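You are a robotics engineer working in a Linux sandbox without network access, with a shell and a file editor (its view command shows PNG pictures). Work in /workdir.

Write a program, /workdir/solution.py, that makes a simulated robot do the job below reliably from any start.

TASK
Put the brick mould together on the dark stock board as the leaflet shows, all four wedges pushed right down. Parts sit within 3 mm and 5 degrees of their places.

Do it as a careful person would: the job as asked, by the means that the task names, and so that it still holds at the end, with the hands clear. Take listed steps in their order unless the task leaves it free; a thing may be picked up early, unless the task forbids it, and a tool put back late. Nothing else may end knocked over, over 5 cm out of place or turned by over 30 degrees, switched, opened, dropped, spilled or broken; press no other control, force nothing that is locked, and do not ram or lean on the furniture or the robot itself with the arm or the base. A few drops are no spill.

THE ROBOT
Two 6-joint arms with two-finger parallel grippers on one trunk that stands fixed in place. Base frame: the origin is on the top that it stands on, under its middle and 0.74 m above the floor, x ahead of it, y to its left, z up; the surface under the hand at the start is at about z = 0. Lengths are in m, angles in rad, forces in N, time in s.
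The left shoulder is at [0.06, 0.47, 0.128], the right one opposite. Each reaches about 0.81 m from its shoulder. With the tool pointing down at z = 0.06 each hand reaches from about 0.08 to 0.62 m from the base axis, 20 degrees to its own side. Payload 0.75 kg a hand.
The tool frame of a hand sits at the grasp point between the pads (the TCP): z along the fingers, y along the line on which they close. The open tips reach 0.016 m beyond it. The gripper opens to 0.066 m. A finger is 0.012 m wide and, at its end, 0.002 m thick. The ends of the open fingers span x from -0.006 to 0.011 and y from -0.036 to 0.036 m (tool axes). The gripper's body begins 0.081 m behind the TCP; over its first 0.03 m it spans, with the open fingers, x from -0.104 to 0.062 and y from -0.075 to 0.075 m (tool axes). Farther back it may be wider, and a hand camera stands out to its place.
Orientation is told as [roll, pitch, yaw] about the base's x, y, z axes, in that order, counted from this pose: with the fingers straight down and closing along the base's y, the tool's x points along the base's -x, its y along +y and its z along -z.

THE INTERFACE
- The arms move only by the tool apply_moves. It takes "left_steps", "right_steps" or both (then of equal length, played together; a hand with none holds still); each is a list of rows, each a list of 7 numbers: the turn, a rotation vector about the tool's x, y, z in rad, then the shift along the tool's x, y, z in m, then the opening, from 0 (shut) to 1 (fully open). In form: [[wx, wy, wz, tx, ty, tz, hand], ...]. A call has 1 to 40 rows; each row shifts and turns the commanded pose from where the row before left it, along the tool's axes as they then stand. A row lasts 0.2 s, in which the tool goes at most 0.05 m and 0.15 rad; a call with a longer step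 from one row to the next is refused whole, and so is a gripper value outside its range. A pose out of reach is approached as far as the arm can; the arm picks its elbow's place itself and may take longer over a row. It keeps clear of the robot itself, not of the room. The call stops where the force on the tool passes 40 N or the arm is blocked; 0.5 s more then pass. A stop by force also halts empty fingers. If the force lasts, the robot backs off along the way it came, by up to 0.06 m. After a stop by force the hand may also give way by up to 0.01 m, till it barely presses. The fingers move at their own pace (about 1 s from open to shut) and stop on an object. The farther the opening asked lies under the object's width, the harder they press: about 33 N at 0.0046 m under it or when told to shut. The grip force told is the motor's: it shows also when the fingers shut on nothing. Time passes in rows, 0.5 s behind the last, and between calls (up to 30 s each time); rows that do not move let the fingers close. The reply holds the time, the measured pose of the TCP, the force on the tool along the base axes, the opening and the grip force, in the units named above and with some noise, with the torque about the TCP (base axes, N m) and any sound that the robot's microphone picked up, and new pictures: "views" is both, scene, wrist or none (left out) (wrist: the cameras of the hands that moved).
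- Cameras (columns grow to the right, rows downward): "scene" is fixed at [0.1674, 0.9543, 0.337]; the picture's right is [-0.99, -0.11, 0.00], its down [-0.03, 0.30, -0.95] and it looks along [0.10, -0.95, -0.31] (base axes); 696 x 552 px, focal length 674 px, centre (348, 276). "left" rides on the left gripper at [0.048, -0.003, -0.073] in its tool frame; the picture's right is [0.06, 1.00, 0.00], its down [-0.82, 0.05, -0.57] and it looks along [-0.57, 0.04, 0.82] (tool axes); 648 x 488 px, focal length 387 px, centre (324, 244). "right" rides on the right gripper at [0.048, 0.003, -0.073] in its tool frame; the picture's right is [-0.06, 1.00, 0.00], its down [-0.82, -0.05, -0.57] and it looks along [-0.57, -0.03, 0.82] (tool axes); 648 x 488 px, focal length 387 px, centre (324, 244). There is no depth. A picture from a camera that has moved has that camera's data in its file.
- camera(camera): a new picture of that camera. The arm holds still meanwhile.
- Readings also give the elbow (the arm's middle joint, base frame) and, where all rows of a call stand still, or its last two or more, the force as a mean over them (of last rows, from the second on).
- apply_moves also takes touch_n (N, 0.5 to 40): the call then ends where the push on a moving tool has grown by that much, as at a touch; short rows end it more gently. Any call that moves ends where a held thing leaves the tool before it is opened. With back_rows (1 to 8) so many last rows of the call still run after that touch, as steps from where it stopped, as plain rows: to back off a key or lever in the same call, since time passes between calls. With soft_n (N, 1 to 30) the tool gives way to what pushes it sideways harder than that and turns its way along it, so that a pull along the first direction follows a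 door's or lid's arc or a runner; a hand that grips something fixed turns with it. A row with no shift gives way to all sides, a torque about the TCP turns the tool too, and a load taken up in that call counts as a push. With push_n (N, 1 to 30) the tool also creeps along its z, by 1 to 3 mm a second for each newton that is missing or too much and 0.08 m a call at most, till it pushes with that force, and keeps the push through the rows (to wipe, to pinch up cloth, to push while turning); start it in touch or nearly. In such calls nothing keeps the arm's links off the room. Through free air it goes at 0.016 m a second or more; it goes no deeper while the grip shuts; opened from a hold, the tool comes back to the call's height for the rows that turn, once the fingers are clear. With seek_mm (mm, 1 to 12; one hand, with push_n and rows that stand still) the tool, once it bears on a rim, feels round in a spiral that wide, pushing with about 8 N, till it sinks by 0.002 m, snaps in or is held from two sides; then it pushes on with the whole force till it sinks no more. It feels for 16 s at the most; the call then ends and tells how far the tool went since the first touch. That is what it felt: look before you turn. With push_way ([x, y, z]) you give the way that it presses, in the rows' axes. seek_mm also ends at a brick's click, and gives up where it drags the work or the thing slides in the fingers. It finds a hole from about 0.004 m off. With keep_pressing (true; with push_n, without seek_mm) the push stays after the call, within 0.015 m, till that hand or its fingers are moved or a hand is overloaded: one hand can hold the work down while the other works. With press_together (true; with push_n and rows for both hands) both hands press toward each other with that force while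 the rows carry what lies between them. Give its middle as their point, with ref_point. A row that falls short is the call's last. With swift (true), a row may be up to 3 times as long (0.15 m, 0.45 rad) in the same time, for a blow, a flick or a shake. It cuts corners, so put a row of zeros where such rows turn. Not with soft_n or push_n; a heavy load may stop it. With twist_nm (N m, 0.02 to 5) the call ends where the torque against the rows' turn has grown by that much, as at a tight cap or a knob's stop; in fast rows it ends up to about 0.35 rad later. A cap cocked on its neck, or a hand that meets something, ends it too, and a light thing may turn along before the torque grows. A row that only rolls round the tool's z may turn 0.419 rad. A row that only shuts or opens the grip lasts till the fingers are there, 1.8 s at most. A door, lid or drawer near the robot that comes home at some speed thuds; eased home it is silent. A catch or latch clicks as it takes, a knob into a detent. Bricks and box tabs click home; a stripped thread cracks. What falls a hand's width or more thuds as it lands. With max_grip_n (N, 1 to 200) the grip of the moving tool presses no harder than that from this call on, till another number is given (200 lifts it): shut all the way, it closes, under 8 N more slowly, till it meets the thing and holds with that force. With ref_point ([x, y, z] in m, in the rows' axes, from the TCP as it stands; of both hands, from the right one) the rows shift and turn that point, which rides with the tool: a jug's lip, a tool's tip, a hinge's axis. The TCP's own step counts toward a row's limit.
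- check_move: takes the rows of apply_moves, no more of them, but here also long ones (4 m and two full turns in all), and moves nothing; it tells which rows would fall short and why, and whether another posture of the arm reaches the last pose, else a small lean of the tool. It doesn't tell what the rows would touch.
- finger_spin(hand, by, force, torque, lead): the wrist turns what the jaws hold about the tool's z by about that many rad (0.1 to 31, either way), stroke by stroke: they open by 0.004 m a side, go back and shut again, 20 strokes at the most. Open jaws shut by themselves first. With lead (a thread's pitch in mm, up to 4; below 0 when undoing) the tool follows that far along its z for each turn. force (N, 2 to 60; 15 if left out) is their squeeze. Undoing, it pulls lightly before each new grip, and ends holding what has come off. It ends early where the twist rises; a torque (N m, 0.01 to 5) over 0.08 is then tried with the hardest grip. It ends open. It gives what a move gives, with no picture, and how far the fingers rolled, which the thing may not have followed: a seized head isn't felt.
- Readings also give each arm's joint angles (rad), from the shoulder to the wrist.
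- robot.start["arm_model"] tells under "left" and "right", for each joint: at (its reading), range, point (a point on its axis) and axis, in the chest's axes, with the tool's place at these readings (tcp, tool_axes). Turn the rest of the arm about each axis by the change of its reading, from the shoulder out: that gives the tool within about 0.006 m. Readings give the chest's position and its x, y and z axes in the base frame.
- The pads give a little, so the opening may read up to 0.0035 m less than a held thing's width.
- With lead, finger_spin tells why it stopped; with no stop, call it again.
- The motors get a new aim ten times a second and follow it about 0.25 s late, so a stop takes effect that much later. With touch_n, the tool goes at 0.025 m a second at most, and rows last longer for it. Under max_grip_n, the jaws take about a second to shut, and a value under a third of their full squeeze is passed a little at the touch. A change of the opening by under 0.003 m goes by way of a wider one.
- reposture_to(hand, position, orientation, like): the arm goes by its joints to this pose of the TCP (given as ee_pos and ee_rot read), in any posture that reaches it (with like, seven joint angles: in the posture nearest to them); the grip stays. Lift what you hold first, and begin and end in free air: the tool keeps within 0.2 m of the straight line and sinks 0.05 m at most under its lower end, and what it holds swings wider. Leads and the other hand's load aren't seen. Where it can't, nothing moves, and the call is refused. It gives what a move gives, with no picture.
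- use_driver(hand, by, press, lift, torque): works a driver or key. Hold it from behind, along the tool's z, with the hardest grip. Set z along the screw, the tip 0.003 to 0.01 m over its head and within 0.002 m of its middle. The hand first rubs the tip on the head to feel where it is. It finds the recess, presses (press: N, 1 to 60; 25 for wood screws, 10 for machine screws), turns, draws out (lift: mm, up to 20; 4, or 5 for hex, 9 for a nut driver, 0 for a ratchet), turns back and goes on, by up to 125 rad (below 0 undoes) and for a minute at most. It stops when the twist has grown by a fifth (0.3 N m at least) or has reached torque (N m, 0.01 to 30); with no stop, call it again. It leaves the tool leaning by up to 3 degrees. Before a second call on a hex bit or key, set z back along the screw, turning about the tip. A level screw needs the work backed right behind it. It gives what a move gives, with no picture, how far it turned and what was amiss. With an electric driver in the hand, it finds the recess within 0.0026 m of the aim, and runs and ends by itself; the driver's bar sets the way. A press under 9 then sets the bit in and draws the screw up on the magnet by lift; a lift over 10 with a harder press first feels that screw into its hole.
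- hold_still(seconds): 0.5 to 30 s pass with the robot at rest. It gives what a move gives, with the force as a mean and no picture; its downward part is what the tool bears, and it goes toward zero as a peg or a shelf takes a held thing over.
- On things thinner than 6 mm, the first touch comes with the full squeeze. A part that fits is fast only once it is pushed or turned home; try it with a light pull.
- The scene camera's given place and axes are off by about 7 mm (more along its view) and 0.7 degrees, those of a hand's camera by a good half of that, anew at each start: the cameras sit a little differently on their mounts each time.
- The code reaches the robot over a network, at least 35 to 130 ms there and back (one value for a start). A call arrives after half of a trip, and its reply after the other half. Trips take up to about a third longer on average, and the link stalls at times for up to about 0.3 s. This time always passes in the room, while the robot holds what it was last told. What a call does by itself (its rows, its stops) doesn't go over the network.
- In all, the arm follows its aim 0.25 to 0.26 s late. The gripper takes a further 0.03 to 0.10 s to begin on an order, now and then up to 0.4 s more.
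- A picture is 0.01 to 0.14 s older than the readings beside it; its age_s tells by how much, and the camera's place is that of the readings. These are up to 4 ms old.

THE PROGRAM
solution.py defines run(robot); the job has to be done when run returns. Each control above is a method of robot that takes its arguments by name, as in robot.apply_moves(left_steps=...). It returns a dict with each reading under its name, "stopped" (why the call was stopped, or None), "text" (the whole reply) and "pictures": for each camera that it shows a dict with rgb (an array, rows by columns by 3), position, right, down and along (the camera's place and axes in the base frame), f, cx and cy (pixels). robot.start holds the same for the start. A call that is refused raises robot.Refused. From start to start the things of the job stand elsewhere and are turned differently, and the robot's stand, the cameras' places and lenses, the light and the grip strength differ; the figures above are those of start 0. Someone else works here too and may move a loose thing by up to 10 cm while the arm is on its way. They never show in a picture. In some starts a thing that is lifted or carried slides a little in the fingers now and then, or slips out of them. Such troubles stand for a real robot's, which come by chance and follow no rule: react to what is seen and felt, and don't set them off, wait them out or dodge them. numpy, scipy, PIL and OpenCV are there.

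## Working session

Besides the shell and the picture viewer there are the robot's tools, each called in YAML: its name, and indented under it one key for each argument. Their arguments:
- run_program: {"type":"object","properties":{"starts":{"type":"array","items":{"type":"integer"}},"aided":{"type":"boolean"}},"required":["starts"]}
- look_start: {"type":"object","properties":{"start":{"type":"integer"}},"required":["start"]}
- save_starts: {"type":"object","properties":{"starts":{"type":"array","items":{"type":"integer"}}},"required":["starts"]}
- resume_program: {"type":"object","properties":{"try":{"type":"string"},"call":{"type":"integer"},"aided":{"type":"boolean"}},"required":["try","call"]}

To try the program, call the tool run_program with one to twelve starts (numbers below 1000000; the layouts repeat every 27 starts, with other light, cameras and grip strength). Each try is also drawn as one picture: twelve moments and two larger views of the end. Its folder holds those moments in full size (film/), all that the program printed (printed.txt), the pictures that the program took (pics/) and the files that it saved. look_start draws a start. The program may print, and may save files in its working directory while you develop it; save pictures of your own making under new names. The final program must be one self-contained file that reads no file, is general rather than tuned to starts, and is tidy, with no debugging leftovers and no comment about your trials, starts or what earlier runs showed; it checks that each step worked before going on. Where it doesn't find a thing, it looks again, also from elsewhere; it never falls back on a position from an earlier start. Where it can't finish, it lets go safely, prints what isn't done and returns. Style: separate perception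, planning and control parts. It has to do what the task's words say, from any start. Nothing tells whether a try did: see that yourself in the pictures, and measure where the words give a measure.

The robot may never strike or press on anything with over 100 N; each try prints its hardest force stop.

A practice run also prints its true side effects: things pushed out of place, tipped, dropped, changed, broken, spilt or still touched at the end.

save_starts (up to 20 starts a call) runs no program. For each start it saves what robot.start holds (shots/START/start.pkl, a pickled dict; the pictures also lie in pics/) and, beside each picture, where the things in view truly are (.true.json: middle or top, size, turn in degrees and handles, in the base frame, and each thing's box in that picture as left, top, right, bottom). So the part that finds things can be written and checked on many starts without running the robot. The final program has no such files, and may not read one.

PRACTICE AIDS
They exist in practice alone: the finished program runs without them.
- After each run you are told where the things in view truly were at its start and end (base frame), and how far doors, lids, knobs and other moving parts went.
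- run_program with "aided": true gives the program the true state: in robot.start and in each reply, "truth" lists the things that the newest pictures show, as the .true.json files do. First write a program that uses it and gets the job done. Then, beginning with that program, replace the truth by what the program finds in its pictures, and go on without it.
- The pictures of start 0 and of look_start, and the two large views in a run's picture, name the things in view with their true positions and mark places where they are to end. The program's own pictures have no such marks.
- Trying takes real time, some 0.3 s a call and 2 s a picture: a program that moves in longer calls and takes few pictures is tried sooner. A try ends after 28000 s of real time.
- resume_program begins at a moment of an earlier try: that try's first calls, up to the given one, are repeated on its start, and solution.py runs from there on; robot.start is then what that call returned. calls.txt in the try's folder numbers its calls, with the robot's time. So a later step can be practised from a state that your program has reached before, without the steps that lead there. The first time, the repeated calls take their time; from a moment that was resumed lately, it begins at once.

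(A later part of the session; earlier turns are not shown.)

```bash
cd /workdir && cat dev/solids.py dev/rig.py && cat solution.py
```

```text
import numpy as np, cv2
from scipy.spatial import ConvexHull
from kin import *
GREEN,WOOD,GREY,RED,BLUE,YELLOW,HIDDEN=range(7)
def hull(V):
    H=ConvexHull(V); P=[]
    for e in H.equations:
        if not any(np.abs(e-q).max()<1e-6 for q in P): P.append(e)
    P=np.array(P); on=np.abs(V@P[:,:3].T+P[:,3])<1e-7
    E=[]
    for a in range(len(P)):
        for b in range(a):
            k=np.nonzero(on[:,a]&on[:,b])[0]
            if len(k)>=2:
                d=V[k]@np.cross(P[a,:3],P[b,:3]); E.append((k[d.argmin()],k[d.argmax()],a,b))
    return P,E
class Shape:
    def __init__(s,solids,step=.003):
        s.V=np.vstack([v for v,m in solids])*1e-3
        H=[hull(np.array(v,float)*1e-3) for v,m in solids]
        K=max(len(p) for p,e in H); s.planes=np.zeros((len(H),K,4)); s.planes[:,:,3]=-1
        s.mat=np.array([m for v,m in solids]); ij=[];t=[];own=[];o=0
        for n,((P,E),(v,m)) in enumerate(zip(H,solids)):
            s.planes[n,:len(P)]=P
            for i,j,a,b in E:
                L=np.linalg.norm(s.V[o+i]-s.V[o+j])
                if L<.0025 or m==HIDDEN: continue
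                k=max(1,int(round(L/(step if L<.06 else step*1.6))))
                for u in (np.arange(k)+.5)/k: ij.append((o+i,o+j)); t.append(u); own.append((n,a,b))
            o+=len(v)
        s.ij=np.array(ij,int).reshape(-1,2); s.t=np.array(t)[:,None]; s.own=np.array(own,int).reshape(-1,3)
        s.pts=s.points(s.V); d=s.V[s.ij[:,1]]-s.V[s.ij[:,0]]; s.dirs=d/np.linalg.norm(d,axis=1)[:,None]
        s.lo,s.hi=s.V.min(0),s.V.max(0)
    def points(s,V): return V[s.ij[:,0]]*(1-s.t)+V[s.ij[:,1]]*s.t
    def cast(s,o,D):
        n=len(D); T_=np.full(n,np.inf); S=np.zeros(n,int); F=np.zeros(n,int)
        with np.errstate(all='ignore'):
            a,b=(s.lo-o)/D,(s.hi-o)/D
            k=np.nonzero(np.maximum(np.minimum(a,b).max(1),0)<=np.maximum(a,b).min(1))[0]
            if len(k):
                den=(D[k]@s.planes[:,:,:3].reshape(-1,3).T).reshape(len(k),*s.planes.shape[:2])
                t=-(s.planes[:,:,:3]@o+s.planes[:,:,3])/den
                tin=np.where(den<0,t,-np.inf); tout=np.where(den>=0,t,np.inf).min(2)
                f=tin.argmax(2); tin=tin.max(2); tin[(tin>tout)|(tin<=0)]=np.inf
                j=tin.argmin(1); r=np.arange(len(k)); T_[k]=tin[r,j]; S[k]=j; F[k]=f[r,j]
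        return T_,S,F
def box(x,y,z,x2=None,y2=None):
    x2=x2 or x; y2=y2 or y
    return np.array([(a,b,z[0]) for a in x for b in y]+[(a,b,z[1]) for a in x2 for b in y2],float)
def pm(a): return (-a,a)
def mirrored(v,xs=(1,-1),ys=(1,-1)): return [v*[a,b,1] for a in xs for b in ys]
def prism(n,c,rings,ph=0):
    a=np.arange(n)*2*np.pi/n+ph
    return np.vstack([np.c_[c[0]+r*np.cos(a),c[1]+r*np.sin(a),np.full(n,z)] for r,z in rings])
def loft(*levels):
    return np.array([(a,b,z) for z,x,y in levels for a in x for b in y],float)
DIM=dict(bw=100,bl=190,bh=20,bc=1,pw=54,pl=114,ph=30,pc=1.5,pcz=1.5,ci=73.5,cc=2.5,ccz=2.5,co=83.5,c0=60,c1=120,ch=27.5,
 s0=51.5,s1=75.5,si=176,sc=2.5,scz=2.5,so=186,sh=30.5,boltx=90,bolty=30,boltr=5.6,bolth=24.5,piny=50,pinr=4,pinr2=2.5,pinh=42,
 sl=175,st=9,sH=82,gb=3,g0=114.3,g1=131.7,gc=1.3,gc1=1.3,n0=146.3,n1=171,nz=77,liph=82,cap=1.5,
 el=60,et=8,eH=82,ec=2,ecy=2,ecz=2,ecap=1.5,
 yl=91.5,yw=11.5,yi=86,yz0=31.5,yz1=36.5,yr=40,yH=43,h0=73.2,h1=85.5,hw=6.2,
 fl=80,fw=26,fz=11,fH=20,fl2=70,fw2=16,sq=9.2,sqx=50,
 wh=10,wh2=8.2,wz0=42.3,wz1=60,wH=62,wsx=5.6,wsy=5.6,wkx=5.5,wky=5.5,wtx=2.8,wty=2.8,wk=25,
 hl=49.5,hw_=22,hH=48,hx=23,hh=7)
def build(d):
    d=type('D',(),d); S={}
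    S['board']=[(box(pm(d.bw),pm(d.bl),(0,d.bh)),WOOD),
      (loft((d.bh,pm(d.pw),pm(d.pl)),(d.ph-d.pcz,pm(d.pw),pm(d.pl)),(d.ph,pm(d.pw-d.pc),pm(d.pl-d.pc))),GREY)]
    y=(d.c0,d.c1)
    S['board']+=[(v,WOOD) for v in mirrored(loft((d.bh,(d.ci,d.co),y),(d.ch-d.ccz,(d.ci,d.co),y),(d.ch,(d.ci+d.cc,d.co),y)))]
    x=(d.s0,d.s1)
    S['board']+=[(v,WOOD) for v in mirrored(loft((d.bh,x,(d.si,d.so)),(d.sh-d.scz,x,(d.si,d.so)),(d.sh,x,(d.si+d.sc,d.so))))]
    S['board']+=[(v,GREY) for v in mirrored(prism(6,(d.boltx,d.bolty),[(d.boltr,d.bh),(d.boltr,d.bolth)]))]
    S['board']+=[(v,HIDDEN) for v in mirrored(prism(6,(0,d.piny),[(d.pinr,d.ph),(d.pinr2,d.pinh)]),xs=(1,))]
    z=d.sH-d.cap; side=[]
    for zz,m in (((0,z),WOOD),((z,d.sH),GREY)):
        c=0 if m==WOOD else 1
        side+=[(box(pm(d.n0),(-d.st,d.gb),zz),m),(box(pm(d.g0),(d.gb,d.st),zz,pm(d.g0-c*d.gc)),m)]
        side+=[(v,m) for v in mirrored(box((d.g1,d.n0),(d.gb,d.st),zz,(d.g1+c*d.gc1,d.n0)),ys=(1,))]
    side+=[(v,WOOD) for v in mirrored(box((d.n0,d.sl),pm(d.st),(0,d.nz)),ys=(1,))]
    side+=[(v,WOOD) for v in mirrored(box((d.n1,d.sl),pm(d.st),(d.nz,d.liph)),ys=(1,))]
    S['side']=side
    S['end']=[(loft((0,pm(d.el-d.ec),pm(d.et-d.ecy)),(d.ecz,pm(d.el),pm(d.et)),(d.eH-d.ecap,pm(d.el),pm(d.et))),WOOD),(box(pm(d.el),pm(d.et),(d.eH-d.ecap,d.eH)),GREY)]
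    zz=(d.yz0,d.yz1)
    y=[box(pm(d.h0),pm(d.yw),zz),box(pm(d.yr),pm(d.yw),(d.yz1,d.yH))]+mirrored(box((d.h0,d.h1),(d.hw,d.yw),zz))
    y+=mirrored(box((d.h1,d.yl),pm(d.yw),zz),ys=(1,))+mirrored(box((d.yi,d.yl),pm(d.yw),(0,d.yz0)),ys=(1,))
    S['yoke']=[(v,BLUE) for v in y]
    S['frog']=[(np.vstack([box(pm(d.fl),pm(d.fw),(0,d.fz)),box(pm(d.fl2),pm(d.fw2),(0,d.fH))[4:]]),RED)]
    S['frog']+=[(v,YELLOW) for v in mirrored(box((d.sqx-d.sq,d.sqx+d.sq),pm(d.sq),(d.fH-1,d.fH+.05)),ys=(1,))]
    S['wedge']=[(np.vstack([box(pm(d.wh),pm(d.wh),(d.wz0,d.wz1)),box(pm(d.wh2),pm(d.wh2),(0,d.wH))[4:]]),YELLOW),
       (box(pm(d.wtx),pm(d.wty),(0,d.wk),pm(d.wkx),pm(d.wky)),WOOD),(box(pm(d.wkx),pm(d.wky),(d.wk,d.wz0),pm(d.wsx),pm(d.wsy)),WOOD)]
    S['holder']=[(box(pm(d.hl),pm(d.hw_),(0,d.hH)),WOOD)]
    return S
def chroma(rgb):
    l=np.log(np.asarray(rgb,np.float32)+6); return np.stack([l[...,0]-l[...,1],l[...,2]-l[...,1]],-1)
PROTO=np.array([[-.22,-.22],[.30,-.50],[0,-.02],[.95,-.3],[-.5,.42],[.17,-1.5]],np.float32)
SPREAD=np.array([[.09,.09],[.11,.2],[.08,.1],[.25,.25],[.2,.2],[.14,.38]],np.float32)
def classify(c):
    e=-.5*(((c[...,None,:]-PROTO)/SPREAD)**2).sum(-1); e=np.exp(e-e.max(-1,keepdims=True)); return e/e.sum(-1,keepdims=True)
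class View:
    def __init__(s,p,C=None,mask=None):
        s.rgb=p['rgb']; s.f=p['f']; s.c=np.array([p['cx'],p['cy']])-.5; s.C=cam_pose(p) if C is None else C
        s.img=s.rgb.astype(np.float32); s.h,s.w=s.rgb.shape[:2]
        s.mask=np.zeros((s.h,s.w),bool) if mask is None else mask
        s.cast=np.zeros(2,np.float32)
    def project(s,P,C=None):
        C=s.C if C is None else C
        X=(P-C[:3,3])@C[:3,:3]
        return X[:,:2]/np.maximum(X[:,2:],1e-3)*s.f+s.c,X[:,2]
    def rays(s,uv): return np.c_[(uv-s.c)/s.f,np.ones(len(uv))]@s.C[:3,:3].T
    def inside(s,uv,m=3):
        ok=(uv[:,0]>m)&(uv[:,0]<s.w-1-m)&(uv[:,1]>m)&(uv[:,1]<s.h-1-m)
        k=np.nonzero(ok)[0]; ok[k]=~s.mask[uv[k,1].round().astype(int),uv[k,0].round().astype(int)]; return ok
def cast(view,things,uv):
    D=view.rays(uv); o=view.C[:3,3]; n=len(D)
    t=np.where(D[:,2]<-1e-6,-o[2]/np.minimum(D[:,2],-1e-6),9.)+1e-3; who=np.full((n,3),-1); mat=np.full(n,GREEN); nrm=np.tile([0,0,1.],(n,1))
    for i,(sh,M) in enumerate(things):
        R=M[:3,:3]; t2,S,F=sh.cast((o-M[:3,3])@R,D@R); k=t2<t
        t[k]=t2[k]; who[k]=np.c_[np.full(k.sum(),i),S[k],F[k]]; mat[k]=sh.mat[S[k]]; nrm[k]=sh.planes[S[k],F[k],:3]@R.T
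    return t,who,mat,nrm
def visible(view,things,i,off=1.3):
    sh,M=things[i]; R=M[:3,:3]; P=sh.pts@R.T+M[:3,3]
    uv,z=view.project(P); o=(view.C[:3,3]-M[:3,3])@R
    face=lambda c:(sh.planes[sh.own[:,0],sh.own[:,c],:3]*(o-sh.pts)).sum(1)>0
    k=np.nonzero((z>.02)&view.inside(uv)&(face(1)|face(2)))[0]
    d=view.project(P[k]+sh.dirs[k]@R.T*1e-3)[0]-uv[k]; L=np.linalg.norm(d,axis=1)+1e-9; d/=L[:,None]; nn=np.c_[-d[:,1],d[:,0]]
    t,who,mat,nrm=cast(view,things,np.vstack([uv[k]-nn*off,uv[k]+nn*off])); n=len(k)
    t=t.reshape(2,n); who=who.reshape(2,n,3); mat=mat.reshape(2,n); nrm=nrm.reshape(2,n,3)
    own=(who[...,0]==i)&(who[...,1]==sh.own[k,0])&((who[...,2]==sh.own[k,1])|(who[...,2]==sh.own[k,2]))
    tol=.001+8*off*z[k]/view.f
    X=view.C[:3,3]+view.rays(np.vstack([uv[k]-nn*off,uv[k]+nn*off])).reshape(2,n,3)*t[...,None]
    through=np.abs(((X-P[k])*nrm).sum(2))<1e-4
    behind=t>z[k]-1e-4
    flat=through.all(0)&((nrm[0]*nrm[1]).sum(1)>.9)&(mat[0]==mat[1])
    ok=own.any(0)&(through|behind).all(0)&~flat&(mat!=HIDDEN).all(0)&(L>.25e-3*view.f/z[k])
    return dict(k=k[ok],uv=uv[k][ok],n=nn[ok],mat=mat[:,ok],z=z[k][ok],nrm=nrm[:,ok],who=who[:,ok,0])
def search(view,e,reach):
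    """offset of the best matching picture edge along each normal"""
    n=len(e['k'])
    if n==0: return np.zeros(0),np.zeros(0)
    step=.5 if reach<=4 else 1.; pad=int(2.5/step); m=int(np.ceil(reach/step))
    s=np.arange(-m-pad,m+pad+1)*step; tang=e['n'][:,::-1]*[1,-1]
    G=e['uv'][:,None]+s[None,:,None]*e['n'][:,None]
    prof=sum(cv2.remap(view.img,(G+a*tang[:,None]).astype(np.float32),None,cv2.INTER_LINEAR,borderMode=cv2.BORDER_REPLICATE) for a in (-1.5,-.5,.5,1.5))/4
    free=view.inside(G.reshape(-1,2),1).reshape(n,-1)
    h=int(1/step); g=np.linalg.norm(np.roll(prof,-h,1)-np.roll(prof,h,1),axis=2)/np.sqrt(prof.mean(2)+20)
    p=classify(chroma(prof)-view.cast); r=np.arange(n)
    pa,pb=p[r,:,e['mat'][0]],p[r,:,e['mat'][1]]
    c=np.arange(pad,len(s)-pad); same=(e['mat'][0]==e['mat'][1])[:,None]
    like=(pa[:,c-pad]+.03)*(pb[:,c+pad]+.03)
    peak=(g[:,c]>=g[:,c-1])&(g[:,c]>g[:,c+1])&free[:,c-pad]&free[:,c+pad]
    sc=np.where(peak,np.minimum(g[:,c],4)*like*np.exp(-.5*(s[c]/reach)**2),0)
    j=sc.argmax(1); best=sc[r,j]; j=c[j]
    a,b,cc=g[r,j-1],g[r,j],g[r,j+1]
    off=s[j]+step*np.clip(.5*(a-cc)/np.minimum(a-2*b+cc,-1e-6),-.5,.5)
    w=np.clip((best-.5)/1.5,0,1)*np.where(same[:,0],.5 if reach<=4 else .1,1)
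    return off,w
def draw(view,things,sc=1,idx=None):
    im=cv2.resize(view.rgb[:,:,::-1],None,fx=sc,fy=sc,interpolation=cv2.INTER_CUBIC).copy()
    for i in (range(len(things)) if idx is None else idx):
        e=visible(view,things,i); off,w=search(view,e,2)
        for u,o,ww in zip(e['uv'],off,w):
            cv2.circle(im,tuple(((u+.5)*sc*4-2).round().astype(int)),4,(0,255,0) if ww>.1 and abs(o)<.7 else (0,255,255) if ww>.1 else (255,0,255),-1,cv2.LINE_AA,2)
    return im
def dark_fingers(rgb):
    g=cv2.GaussianBlur(rgb.astype(np.float32),(0,0),1).max(2)
    m=np.zeros(g.shape,np.uint8)
    return m
import pickle, numpy as np
from kin import *
class Rig:
    def __init__(s,robot):
        s.robot=robot; s.r=robot.start; s.log=[]
        s.kin={h:Kin(robot.start,h) for h in ('left','right')}
        s.cmd={h:read_pose(s.r,h) for h in s.kin}
        s.g={h:1. for h in s.kin}
        s.log.append(('start',None,robot.start))
    def rows(s,h,M,v=.025,wv=.1,n=None):
        C=s.cmd[h]; w=lg(C[:3,:3].T@M[:3,:3]); d=M[:3,3]-C[:3,3]
        n=n or int(max(1,np.ceil(max(np.linalg.norm(d)/v,np.linalg.norm(w)/wv))))
        rows=[];Rc=C[:3,:3]
        for i in range(n):
            rows.append([float(x) for x in np.r_[w/n,Rc.T@d/n,s.g[h]]]); Rc=Rc@rv(w/n)
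        return rows
    def go(s,h,M,views='none',v=.025,wv=.1,n=None,still=1,tag='',**k):
        if s.kin[h].ik(M,joints(s.r,h)) is None:
            print('unreachable',tag,M[:3,3]); return None
        rows=s.rows(h,M,v,wv,n)+[[0.]*6+[s.g[h]]]*still
        while rows:
            s.r=s.robot.apply_moves(**{h+'_steps':rows[:40]},views=views if len(rows)<=40 else 'none',**k); rows=rows[40:]
        s.cmd[h]=M.copy(); s.log.append((tag,(h,M.copy(),s.g[h]),s.r))
        if s.r['stopped']: print('stopped',tag,s.r['stopped'])
        return s.r
    def save(s): pickle.dump(s.log,open('log.pkl','wb'))
import sys,time; sys.path.insert(0,'/workdir/dev')
from rig import *
def run(robot):
    R=Rig(robot); h='left'
    M=T(rpy([0,0,-.5]),[.38,.2,.16]); R.go(h,M,tag='to',still=3)
    def rep(tag):
        X=read_pose(R.r,h); C=R.cmd[h]; print(tag,((X[:3,3]-M[:3,3])*1e3).round(1),((X[:3,3]-C[:3,3])*1e3).round(1),(lg(X[:3,:3]@C[:3,:3].T)*1e3).round(0))
    for d,n in (([0,0,-.001],6),([0,0,-.0001],10),([.0003,.0003,0],10),([0,0,0],3),([0,0,-.004],6)):
        for i in range(n):
            C=R.cmd[h].copy(); C[:3,3]+=d; R.go(h,C,n=1,still=0); rep(d)
    for k in range(4):
      for d in (.03,-.03):
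        C=R.cmd[h].copy(); C[2,3]+=d; R.go(h,C,n=5,still=1); rep(d)
```

View /workdir/start0/pics/000_scene.png

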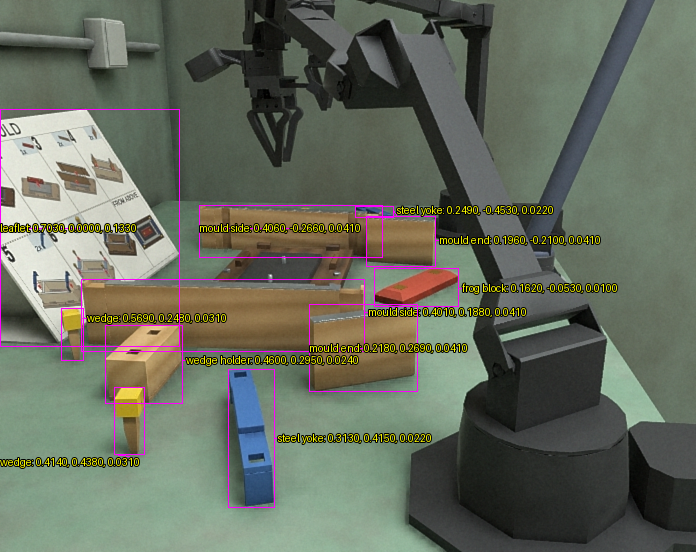

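```bash
cd /workdir && cat tools/mont.py tools/crop.py tools/plot.py dev/kin.py tools/bundle2.py; ls runs runs/005_start4 | head -40; python3 -c "
import pickle
s=pickle.load(open('shots/0/start.pkl','rb'))
for k,v in s.items():
    if k=='pictures':
        for c,p in v.items(): print(c,{a:(b.shape if a=='rgb' else b) for a,b in p.items()})
    elif k=='text': print(k,v[:1500])
    else: print(k,v)
"
```

```text
import sys,pickle,cv2,numpy as np
log=pickle.load(open(sys.argv[1]+'/log.pkl','rb'))
idx=[int(x) for x in sys.argv[2].split(',')]
ims=[]
for i in idx:
    tag,c,r=log[i]
    for k,p in r['pictures'].items():
        if k=='scene': continue
        im=p['rgb'][:,:,::-1].copy()
        cv2.putText(im,f'{i} {tag}',(5,480),0,.6,(255,255,255),1)
        ims.append(im)
while len(ims)%3: ims.append(ims[0]*0)
cv2.imwrite('out/a.png',np.vstack([np.hstack(ims[i:i+3]) for i in range(0,len(ims),3)]))
import sys,pickle,cv2,numpy as np
# crop.py run  i:x:y:w:h ...   (scale fixed by first arg)
log=pickle.load(open(sys.argv[1]+'/log.pkl','rb'))
sc=float(sys.argv[2]); ncol=int(sys.argv[3]); ims=[]
for a in sys.argv[4:]:
    i,x,y,w,h=map(int,a.split(':'))
    p=[p for k,p in log[i][2]['pictures'].items() if k!='scene'][0]
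    im=p['rgb'][y:y+h,x:x+w,::-1].astype(float); im=np.clip(im*240/np.percentile(im,99.5),0,255).astype(np.uint8)
    im=cv2.resize(im,None,fx=sc,fy=sc,interpolation=cv2.INTER_CUBIC)
    for u in range(-(-x//20)*20,x+w,20):
        X=int((u-x+.5)*sc); cv2.line(im,(X,0),(X,6),(255,255,255)); cv2.putText(im,str(u),(X-12,18),0,.4,(255,255,255))
    for v in range(-(-y//20)*20,y+h,20):
        Y=int((v-y+.5)*sc); cv2.line(im,(0,Y),(6,Y),(255,255,255)); cv2.putText(im,str(v),(8,Y+4),0,.4,(255,255,255))
    ims.append(im)
while len(ims)%ncol: ims.append(ims[0]*0)
cv2.imwrite('out/a.png',np.vstack([np.hstack(ims[i:i+ncol]) for i in range(0,len(ims),ncol)]))
import numpy as np,cv2
def plot(series,title='',w=310,h=220,line=True):
    im=np.full((h,w,3),255,np.uint8)
    X=np.concatenate([s[0] for s in series]);Y=np.concatenate([s[1] for s in series])
    x0,x1,y0,y1=X.min(),X.max()+1e-9,Y.min(),Y.max()+1e-9
    P=lambda x,y:np.c_[40+(np.asarray(x)-x0)/(x1-x0)*(w-50),h-20-(np.asarray(y)-y0)/(y1-y0)*(h-40)].astype(np.int32)
    if y0<0<y1: cv2.polylines(im,[P([x0,x1],[0,0])],False,(200,200,200))
    for (x,y),c in zip(series,[(200,0,0),(0,0,220),(0,150,0),(150,0,150),(0,150,200),(0,0,0)]*5):
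        p=P(x,y)
        if line: cv2.polylines(im,[p],False,c,1,cv2.LINE_AA)
        for q in p: cv2.circle(im,tuple(map(int,q)),2,c,-1)
    for t,p in ((f'{y1:.3g}',(0,24)),(f'{y0:.3g}',(0,h-20)),(f'{x0:.3g}',(35,h-4)),(f'{x1:.3g}',(w-45,h-4)),(title,(60,12))): cv2.putText(im,t,p,0,.4,(0,0,0))
    return im
def grid(ims,n,path='out/a.png'):
    ims=list(ims)
    while len(ims)%n: ims.append(ims[0]*0)
    cv2.imwrite(path,np.vstack([np.hstack(ims[i:i+n]) for i in range(0,len(ims),n)]))
import numpy as np
from scipy.spatial.transform import Rotation as Rot
DOWN=np.diag([-1.,1,-1])
def rv(w): return Rot.from_rotvec(w).as_matrix()
def lg(R): return Rot.from_matrix(R).as_rotvec()
def T(R=None,p=None):
    M=np.eye(4)
    if R is not None: M[:3,:3]=R
    if p is not None: M[:3,3]=p
    return M
def inv(M): return T(M[:3,:3].T,-M[:3,:3].T@M[:3,3])
def rpy(a): return Rot.from_euler('xyz',a).as_matrix()@DOWN
def read_pose(r,h): return T(rpy(r[h+'_ee_rot']),r[h+'_ee_pos'])
def cam_pose(p):
    U,_,V=np.linalg.svd(np.array([p['right'],p['down'],p['along']]).T)
    return T(U@V,p['position'])
J6=[0,1,3,4,5,6]
def rod(a,t):
    K=np.array([[0,-a[2],a[1]],[a[2],0,-a[0]],[-a[1],a[0],0]])
    return np.eye(3)+np.sin(t)*K+(1-np.cos(t))*K@K
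class Kin:
    def __init__(s,start,h):
        m=start['arm_model'][h]; c=np.array([0,0,.128])
        s.q0=np.array(m['at'])[J6]; s.lim=np.array(m['range'])[J6]
        s.pt=np.array(m['point'])[J6]+c; s.ax=np.array(m['axis'])[J6]; s.ax/=np.linalg.norm(s.ax,axis=1)[:,None]
        U,_,V=np.linalg.svd(np.array(m['tool_axes']).T)
        s.M=T(U@V,np.array(m['tcp'])+c)
    def fk(s,q,jac=False):
        G=np.eye(4); A=[];P=[]
        for i in range(6):
            A.append(G[:3,:3]@s.ax[i]); P.append(G[:3,:3]@s.pt[i]+G[:3,3])
            R=rod(s.ax[i],q[i]-s.q0[i]); G=G@T(R,s.pt[i]-R@s.pt[i])
        G=G@s.M
        if not jac: return G
        A=np.array(A);P=np.array(P)
        return G,np.vstack([np.cross(A,G[:3,3]-P).T,A.T]),A,P
    def ik(s,M,q):
        q=np.array(q,float)
        for i in range(60):
            G,J,_,_=s.fk(q,True)
            e=np.r_[M[:3,3]-G[:3,3],lg(M[:3,:3]@G[:3,:3].T)]
            if np.abs(e).max()<1e-6: return q
            d=np.linalg.solve(J.T@J+1e-5*np.eye(6),J.T@e)
            q=np.clip(q+d*min(1,.4/np.abs(d).max()),s.lim[:,0]+.02,s.lim[:,1]-.02)
        return None
def joints(r,h): return np.array(r[h+'_joint angles'])[J6]
exec(open('tools/bundle.py').read().split("if __name__")[0])
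import scipy.sparse as sp, os
for v,C in zip(views,pickle.load(open('out/cams.pkl','rb'))): v.C=C
if os.path.exists('out/state.pkl') and len(sys.argv)>2:
    Cs,ob,dm=pickle.load(open('out/state.pkl','rb')); objs[:]=ob; dims.update(dm)
    for v,C in zip(views,Cs): v.C=C
fixed='sl st sH el et eH yl yw yH fl fw fH wh wH hl hw_ hH hx hh piny pinr pinr2 pinh bc'.split()
free=[k for k in dims if k not in fixed]
def verts(d): return {k:np.vstack([v for v,m in s])*1e-3 for k,s in build(d).items()}
k1=0.;df=0.
for reach in ([5,4,3,2,2,1.5,1.5,1.5] if len(sys.argv)<3 else [3,2,2]):
    S,things=world(); V0=verts(dims); dV={}
    for k in free:
        V1=verts({**dims,k:dims[k]+.01}); dV[k]={n:(V1[n]-V0[n])/.01 for n in V0 if np.abs(V1[n]-V0[n]).max()>0}
    nv,no=len(views),len(objs); NP=6*nv+3*no+len(free)+2
    rowsJ=[];rs=[];ws=[]
    for a,v in enumerate(views):
        for i,(sh,M) in enumerate(things):
            e=visible(v,things,i)
            if len(e['k'])==0: continue
            off,w=search(v,e,reach); ok=w>0
            if ok.sum()==0: continue
            k=e['k'][ok]; N=e['n'][ok]; P=sh.pts[k]@M[:3,:3].T+M[:3,3]; X=(P-v.C[:3,3])@v.C[:3,:3]
            g=np.c_[N/X[:,2:],-(N*X[:,:2]).sum(1)/X[:,2]**2]*v.f; gw=g@v.C[:3,:3].T
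            J=np.zeros((len(k),NP),np.float32); J[:,6*a:6*a+3]=-g; J[:,6*a+3:6*a+6]=np.cross(g,X)
            o=6*nv+3*i; J[:,o:o+2]=gw[:,:2]; J[:,o+2]=np.cross(P-M[:3,3],gw)[:,2]
            for j,name in enumerate(free):
                if objs[i][0] in dV[name]: J[:,6*nv+3*no+j]=((sh.points(dV[name][objs[i][0]])[k]@M[:3,:3].T)*gw).sum(1)
            x=X[:,:2]/X[:,2:]; J[:,-1]=(x*N).sum(1)*(x**2).sum(1)*v.f; J[:,-2]=(x*N).sum(1)*v.f
            rowsJ.append(sp.csr_matrix(J)); rs.append(-off[ok]); ws.append(w[ok]*np.minimum(2,(.17/X[:,2])**2))
    J=sp.vstack(rowsJ).astype(float); r=np.concatenate(rs); W=np.concatenate(ws)
    Wp=np.zeros(NP); pr=np.zeros(NP); Wp[:6*nv]=np.tile([1/.02**2]*3+[1/.1**2]*3,nv)
    for i in range(1,no): Wp[6*nv+3*i:6*nv+3*i+3]=[1/.0001**2]*2+[1/.002**2]; pr[6*nv+3*i:6*nv+3*i+3]=objs[i][1]-prior[i]
    Wp[6*nv+3*no:-2]=1/1.**2; Wp[-2:]=1e12
    x=np.zeros(NP)
    for it in range(6):
        res=r+J@x; w=W/(1+(res/max(.6,reach/3))**2)**2
        H=(J.T@J.multiply(w[:,None])).toarray()+np.diag(Wp); x=-np.linalg.solve(H,J.T@(w*r)+Wp*pr)
    H2=H.copy(); H2[-1,-1]-=1e12;H2[-2,-2]-=1e12; x2=-np.linalg.solve(H2,J.T@(w*r)+Wp*pr)
    print(reach,len(r),'med',np.median(np.abs(res)).round(3),'df,k1',x2[-2:].round(4))
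    for a,v in enumerate(views): v.C=nudge(v.C,x[6*a:6*a+6])
    for i in range(no): objs[i][1]=objs[i][1]+x[6*nv+3*i:6*nv+3*i+3]
    for j,k in enumerate(free): dims[k]+=x[6*nv+3*no+j]
sd=np.sqrt(np.diag(np.linalg.inv(H)))[6*nv+3*no:]
print(', '.join(f'{k}={dims[k]:.2f}({s:.2f})' for k,s in zip(free,sd)))
print(objs[0])
pickle.dump(([v.C for v in views],objs,dims),open('out/state.pkl','wb'))
for v in views:
    if 0: print(v.i,v.h_,((v.C[:3,3]-v.C0[:3,3])*1e3).round(1),np.degrees(lg(D[:3,:3])).round(1))
S,things=world()
ims=[draw(v,things) for v in views if v.i in (60,63,69,72,75,78,101,104,110)]
cv2.imwrite('out/a.png',np.vstack([np.hstack(ims[i:i+3]) for i in range(0,9,3)]))

pickle.dump([(v.h_,log[v.i][0],log[v.i][1],{k:x for k,x in log[v.i][2].items() if k!='pictures'},v.C) for v in views],open('out/poses4.pkl','wb'))
runs:
002_start1
004_start4
005_start4
006_start4
007_start4
008_start4

runs/005_start4:
calls.txt
film
film.png
log.pkl
pics
printed.txt
solution.py
stopped None
text t: 0.0
left_ee_pos: [0.3514, 0.0469, 0.2253]
left_ee_rot: [0.01, 0.007, 0.0]
left_ft_force: [0.0, -0.8, 1.1]
left_moment: [0.04, 0.01, 0.02]
left_finger_gap: 0.066
left_grip_force: 0.0
left_joint angles: [0.967, 0.674, 0.0, 0.56, 0.0, 1.922, 0.967]
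left_elbow: [0.1921, 0.2781, 0.3259]
right_ee_pos: [0.3353, -0.2507, 0.2809]
right_ee_rot: [-0.007, 0.007, 0.002]
right_ft_force: [-0.4, 0.0, 0.1]
right_moment: [0.01, -0.02, 0.0]
right_finger_gap: 0.066
right_grip_force: 0.0
right_joint angles: [0.672, -0.003, 0.0, 1.398, 0.0, 1.758, 0.67]
right_elbow: [0.106, -0.4332, 0.4281]
chest position: [0.0, -0.0001, 0.1281]
chest axes: [[1.0, 0.0004, 0.0], [-0.0004, 1.0, 0.0], [0.0, 0.0, 1.0]]
t 0.0
left_ee_pos [0.3514, 0.0469, 0.2253]
left_ee_rot [0.01, 0.007, 0.0]
left_ft_force [0.0, -0.8, 1.1]
left_moment [0.04, 0.01, 0.02]
left_finger_gap 0.066
left_grip_force 0.0
left_joint angles [0.967, 0.674, 0.0, 0.56, 0.0, 1.922, 0.967]
left_elbow [0.1921, 0.2781, 0.3259]
right_ee_pos [0.3353, -0.2507, 0.2809]
right_ee_rot [-0.007, 0.007, 0.002]
right_ft_force [-0.4, 0.0, 0.1]
right_moment [0.01, -0.02, 0.0]
right_finger_gap 0.066
right_grip_force 0.0
right_joint angles [0.672, -0.003, 0.0, 1.398, 0.0, 1.758, 0.67]
right_elbow [0.106, -0.4332, 0.4281]
chest position [0.0, -0.0001, 0.1281]
chest axes [[1.0, 0.0004, 0.0], [-0.0004, 1.0, 0.0], [0.0, 0.0, 1.0]]
scene {'position': array([0.1674, 0.9543, 0.337 ]), 'right': array([-0.9943, -0.1062,  0.    ]), 'down': array([-0.0325,  0.3045, -0.952 ]), 'along': array([ 0.1011, -0.9466, -0.3062]), 'f': 673.6, 'cx': 348.0, 'cy': 276.0, 'age_s': 0.031, 'rgb': (552, 696, 3)}
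right {'position': array([ 0.2884, -0.2478,  0.3538]), 'right': array([ 0.0576,  0.9983, -0.008 ]), 'down': array([ 0.8209, -0.0428,  0.5694]), 'along': array([ 0.5681, -0.0394, -0.8221]), 'f': 386.9, 'cx': 324.0, 'cy': 244.0, 'age_s': 0.03, 'rgb': (488, 648, 3)}
left {'position': array([0.3055, 0.0428, 0.2993]), 'right': array([-0.0615,  0.998 ,  0.011 ]), 'down': array([0.8207, 0.0443, 0.5696]), 'along': array([ 0.568 ,  0.0441, -0.8219]), 'f': 386.9, 'cx': 324.0, 'cy': 244.0, 'age_s': 0.032, 'rgb': (488, 648, 3)}
arm_model {'left': {'at': [0.96779, 0.67282, 0.0, 0.56008, 0.00035, 1.92248, 0.96744], 'range': [[-3.05433, 3.05433], [-1.81514, 1.22173], [0.0, 0.0], [0.03491, 3.10669], [-3.05433, 3.05433], [-1.8326, 2.19911], [-3.05433, 3.05433]], 'point': [[0.06, 0.47, -0.048], [0.06, 0.47, 0.0], [0.06, 0.47, 0.0], [0.1924, 0.2777, 0.1975], [0.2995, 0.1222, 0.2638], [0.353, 0.0445, 0.297], [0.3521, 0.0457, 0.1922]], 'axis': [[0.0, 0.0, -1.0], [0.8236, 0.5671, 0.0], [0.0, 0.0, 0.0], [0.8236, 0.5671, 0.0], [-0.5351, 0.7771, -0.3314], [0.8237, 0.5671, -0.0003], [0.0081, -0.0113, 0.9999]], 'slides': [False, False, False, False, False, False, False], 'tcp': [0.3514, 0.0468, 0.0972], 'tool_axes': [[-1.0, -0.0003, 0.0073], [-0.0003, 0.9999, 0.0113], [-0.0073, 0.0113, -0.9999]]}, 'right': {'at': [0.67265, -0.00332, 0.0, 1.39818, -0.00035, 1.7572, 0.6709], 'range': [[-3.05433, 3.05433], [-1.81514, 1.22173], [0.0, 0.0], [0.03491, 3.10669], [-3.05433, 3.05433], [-1.8326, 2.19911], [-3.05433, 3.05433]], 'point': [[0.06, -0.47, -0.048], [0.06, -0.47, 0.0], [0.06, -0.47, 0.0], [0.1058, -0.4335, 0.3002], [0.2598, -0.3108, 0.3352], [0.3368, -0.2495, 0.3527], [0.336, -0.2502, 0.248]], 'axis': [[0.0, 0.0, 1.0], [-0.623, 0.7822, 0.0], [0.0, 0.0, 0.0], [-0.623, 0.7822, 0.0], [0.7701, 0.6134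, 0.175], [-0.623, 0.7822, -0.0003], [-0.0081, -0.0068, -0.9999]], 'slides': [False, False, False, False, False, False, False], 'tcp': [0.3353, -0.2509, 0.153], 'tool_axes': [[-1.0, -0.0009, 0.0073], [-0.001, 1.0, -0.0068], [-0.0073, -0.0068, -1.0]]}}
```

```bash
cd /workdir && export OMP_NUM_THREADS=1 OPENBLAS_NUM_THREADS=1 && python3 -c "
import pickle
log=pickle.load(open('runs/005_start4/log.pkl','rb'))
print([(i,l[0]) for i,l in enumerate(log) if l[2]['pictures']])
log=pickle.load(open('runs/007_start4/log.pkl','rb'))
print([(i,l[0]) for i,l in enumerate(log) if l[2]['pictures']])
"; python3 tools/mont.py runs/007_start4 52,54,56,58,60,62
```

```text
[(0, 'start'), (2, 'board'), (3, 'board'), (4, 'board'), (5, 'board'), (6, 'boardc'), (7, 'boardc'), (8, 'boardc'), (9, 'boardc'), (10, 'boardc'), (11, 'boardc'), (12, 'boardc'), (13, 'boardc'), (14, 'sidetip'), (15, 'sidetip'), (16, 'sidetip'), (17, 'sidetip'), (18, 'yoke'), (19, 'yoke'), (20, 'yoke'), (21, 'wedge'), (22, 'wedge'), (23, 'wedge'), (25, 'frog'), (26, 'frog'), (27, 'frog'), (28, 'frog'), (29, 'board'), (30, 'board'), (31, 'board'), (32, 'end'), (33, 'end'), (34, 'end')]
[(0, 'start'), (2, 'to'), (3, 'j'), (4, 'j'), (5, 'j'), (6, 'j'), (7, 'j'), (8, 'j'), (9, 'j'), (10, 'j'), (11, 'j'), (12, 'j'), (13, 'j'), (14, 'j'), (15, 'j'), (16, 'j'), (17, 'j'), (18, 'j'), (19, 'j'), (20, 'j'), (21, 'j'), (22, 'j'), (25, 'cleat'), (28, 'cleat'), (31, 'pin'), (34, 'stop'), (37, 'yoke'), (40, 'yoke'), (43, 'wedge'), (46, 'wedge'), (49, 'sidetip'), (52, 'finger'), (53, 'finger'), (54, 'finger'), (55, 'finger'), (56, 'finger'), (57, 'finger'), (58, 'finger'), (59, 'finger'), (60, 'finger'), (61, 'finger'), (62, 'finger'), (63, 'finger'), (66, 'groove'), (69, 'groove'), (72, 'groove'), (75, 'end'), (78, 'frog')]
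```

View /workdir/out/a.png

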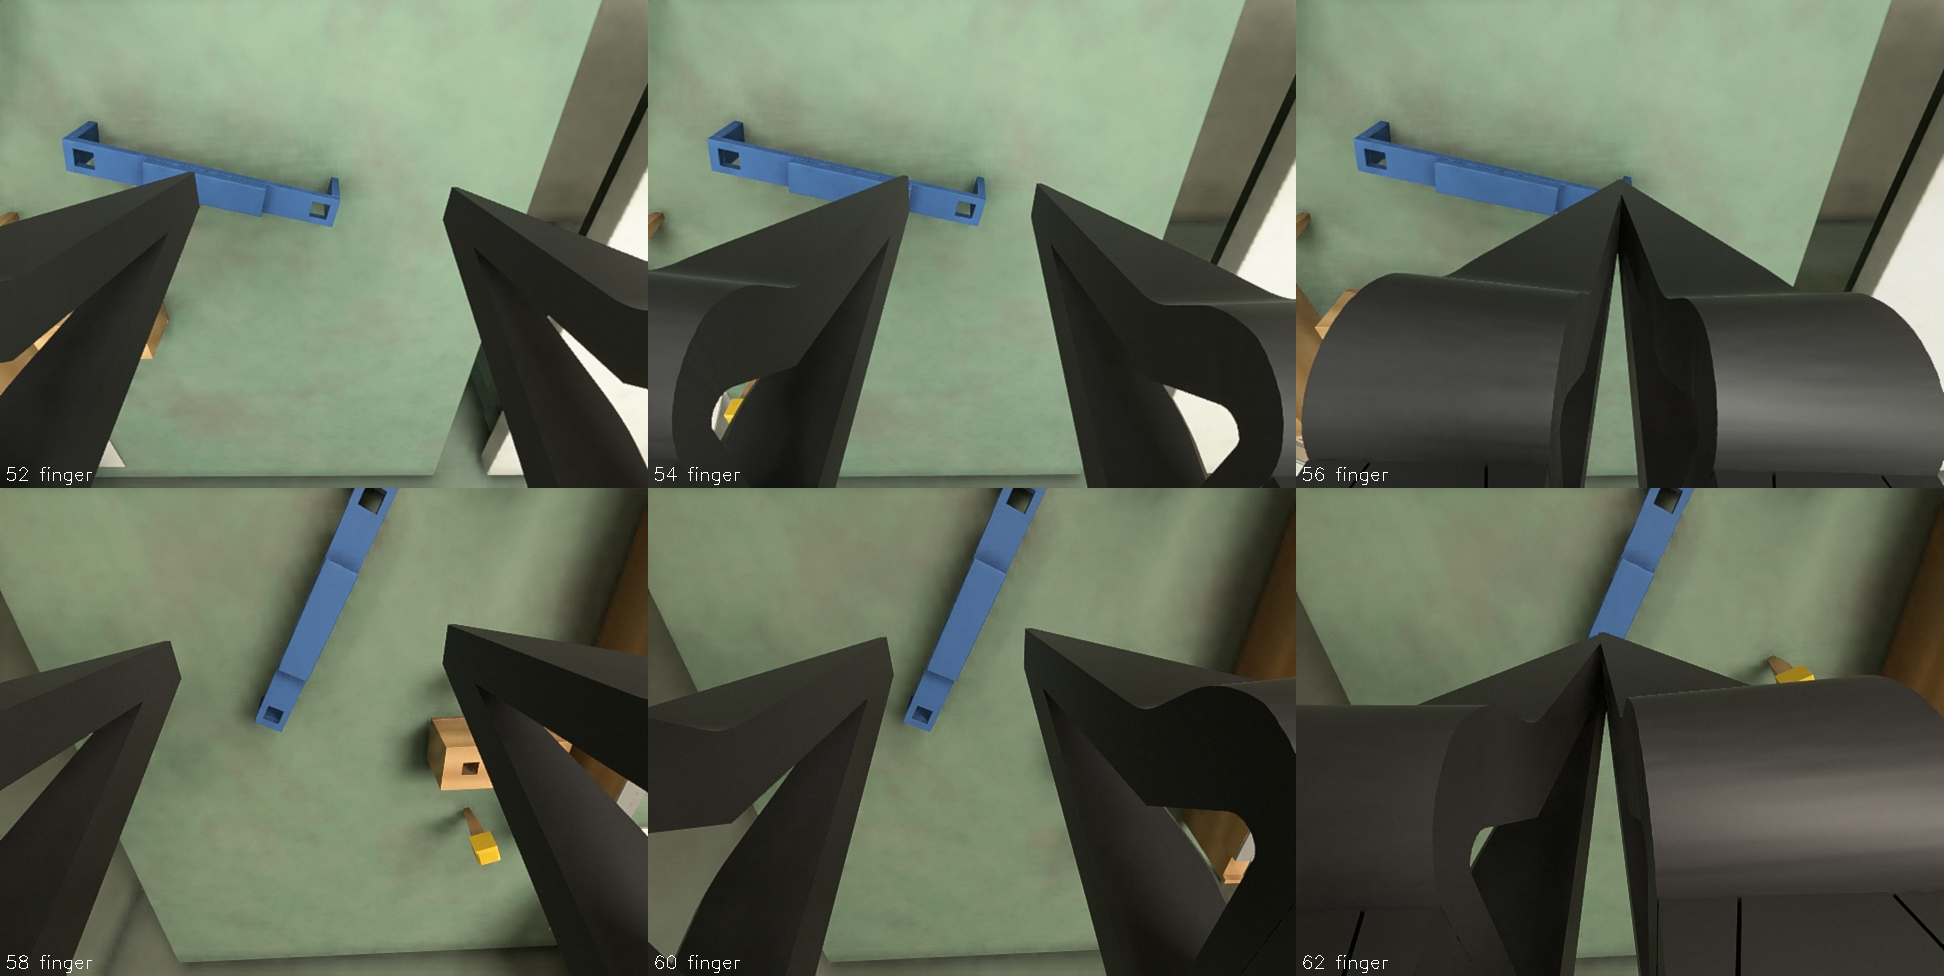

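```bash
cd /workdir && export OMP_NUM_THREADS=1 OPENBLAS_NUM_THREADS=1 && python3 tools/mont.py runs/005_start4 2,3,4,5,14,29
```

```text
(no output)
```

View /workdir/out/a.png

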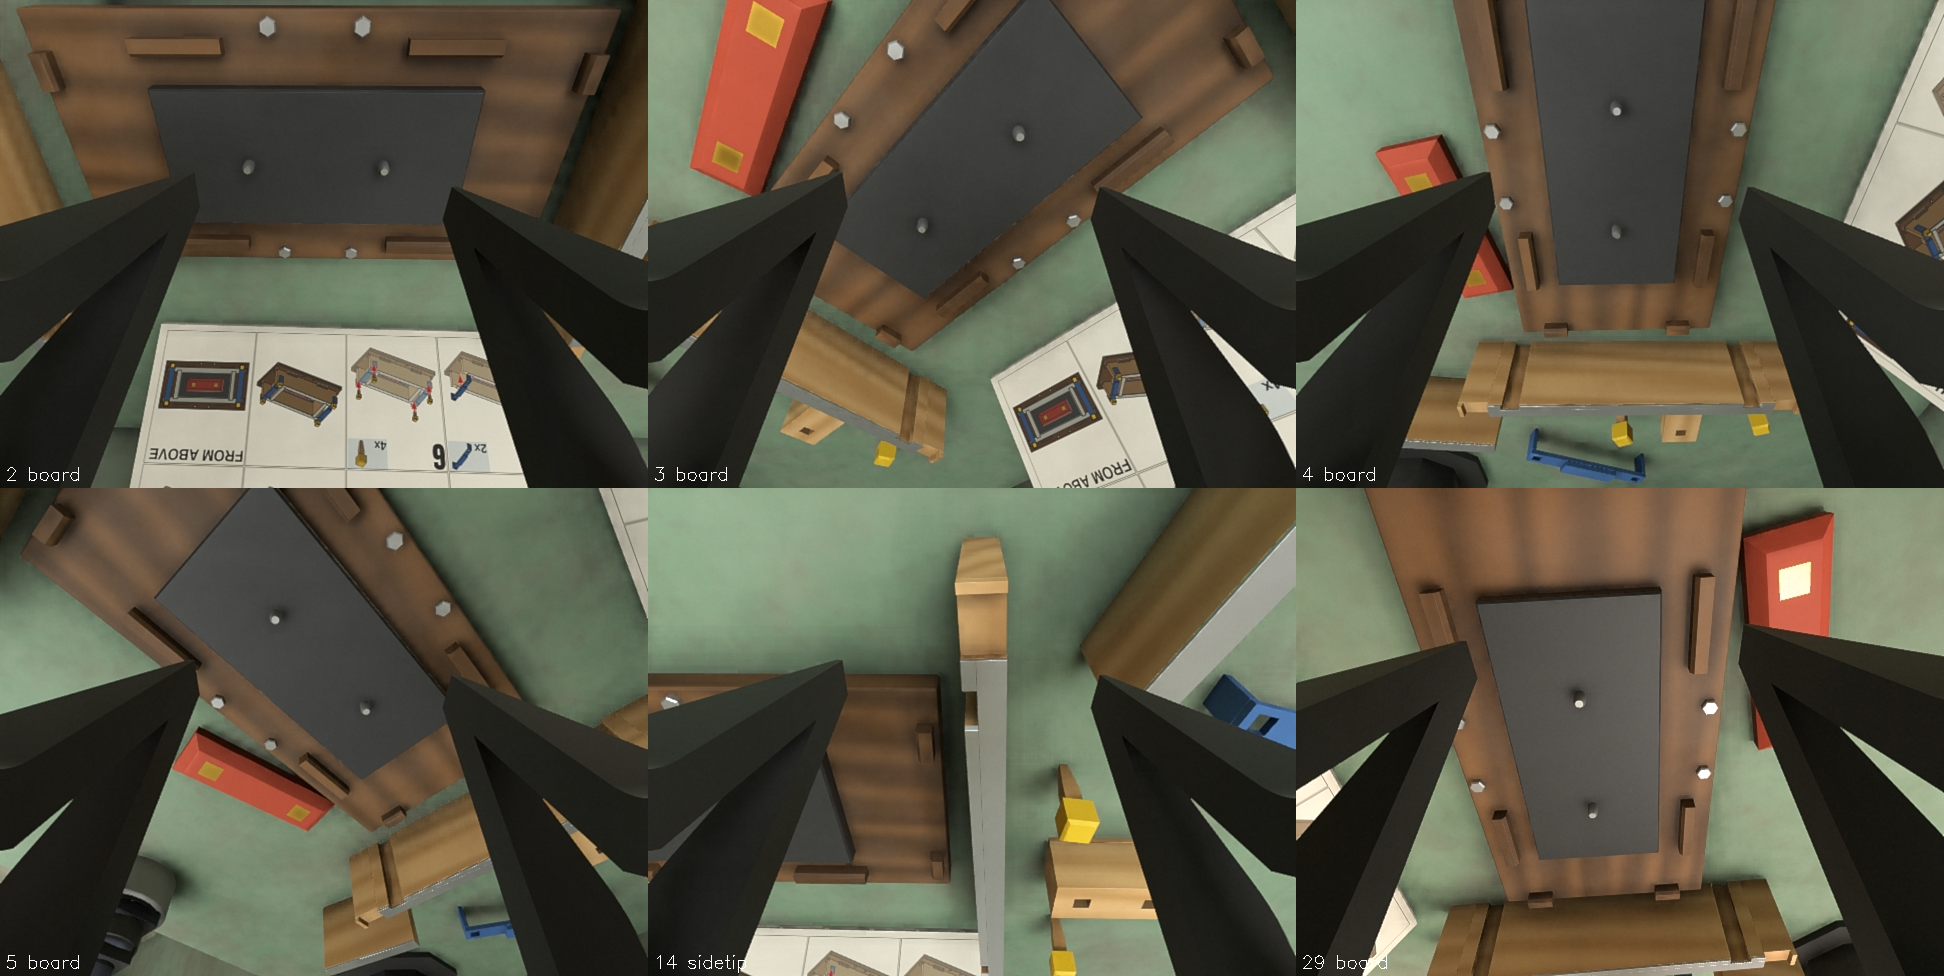

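```bash
cd /workdir && export OMP_NUM_THREADS=1 OPENBLAS_NUM_THREADS=1 && python3 tools/crop.py runs/007_start4 5 3 52:130:150:110:90 52:420:165:110:90 54:200:150:110:90 54:350:165:110:90 56:270:160:110:90 55:270:160:110:90
```

```text
(no output)
```

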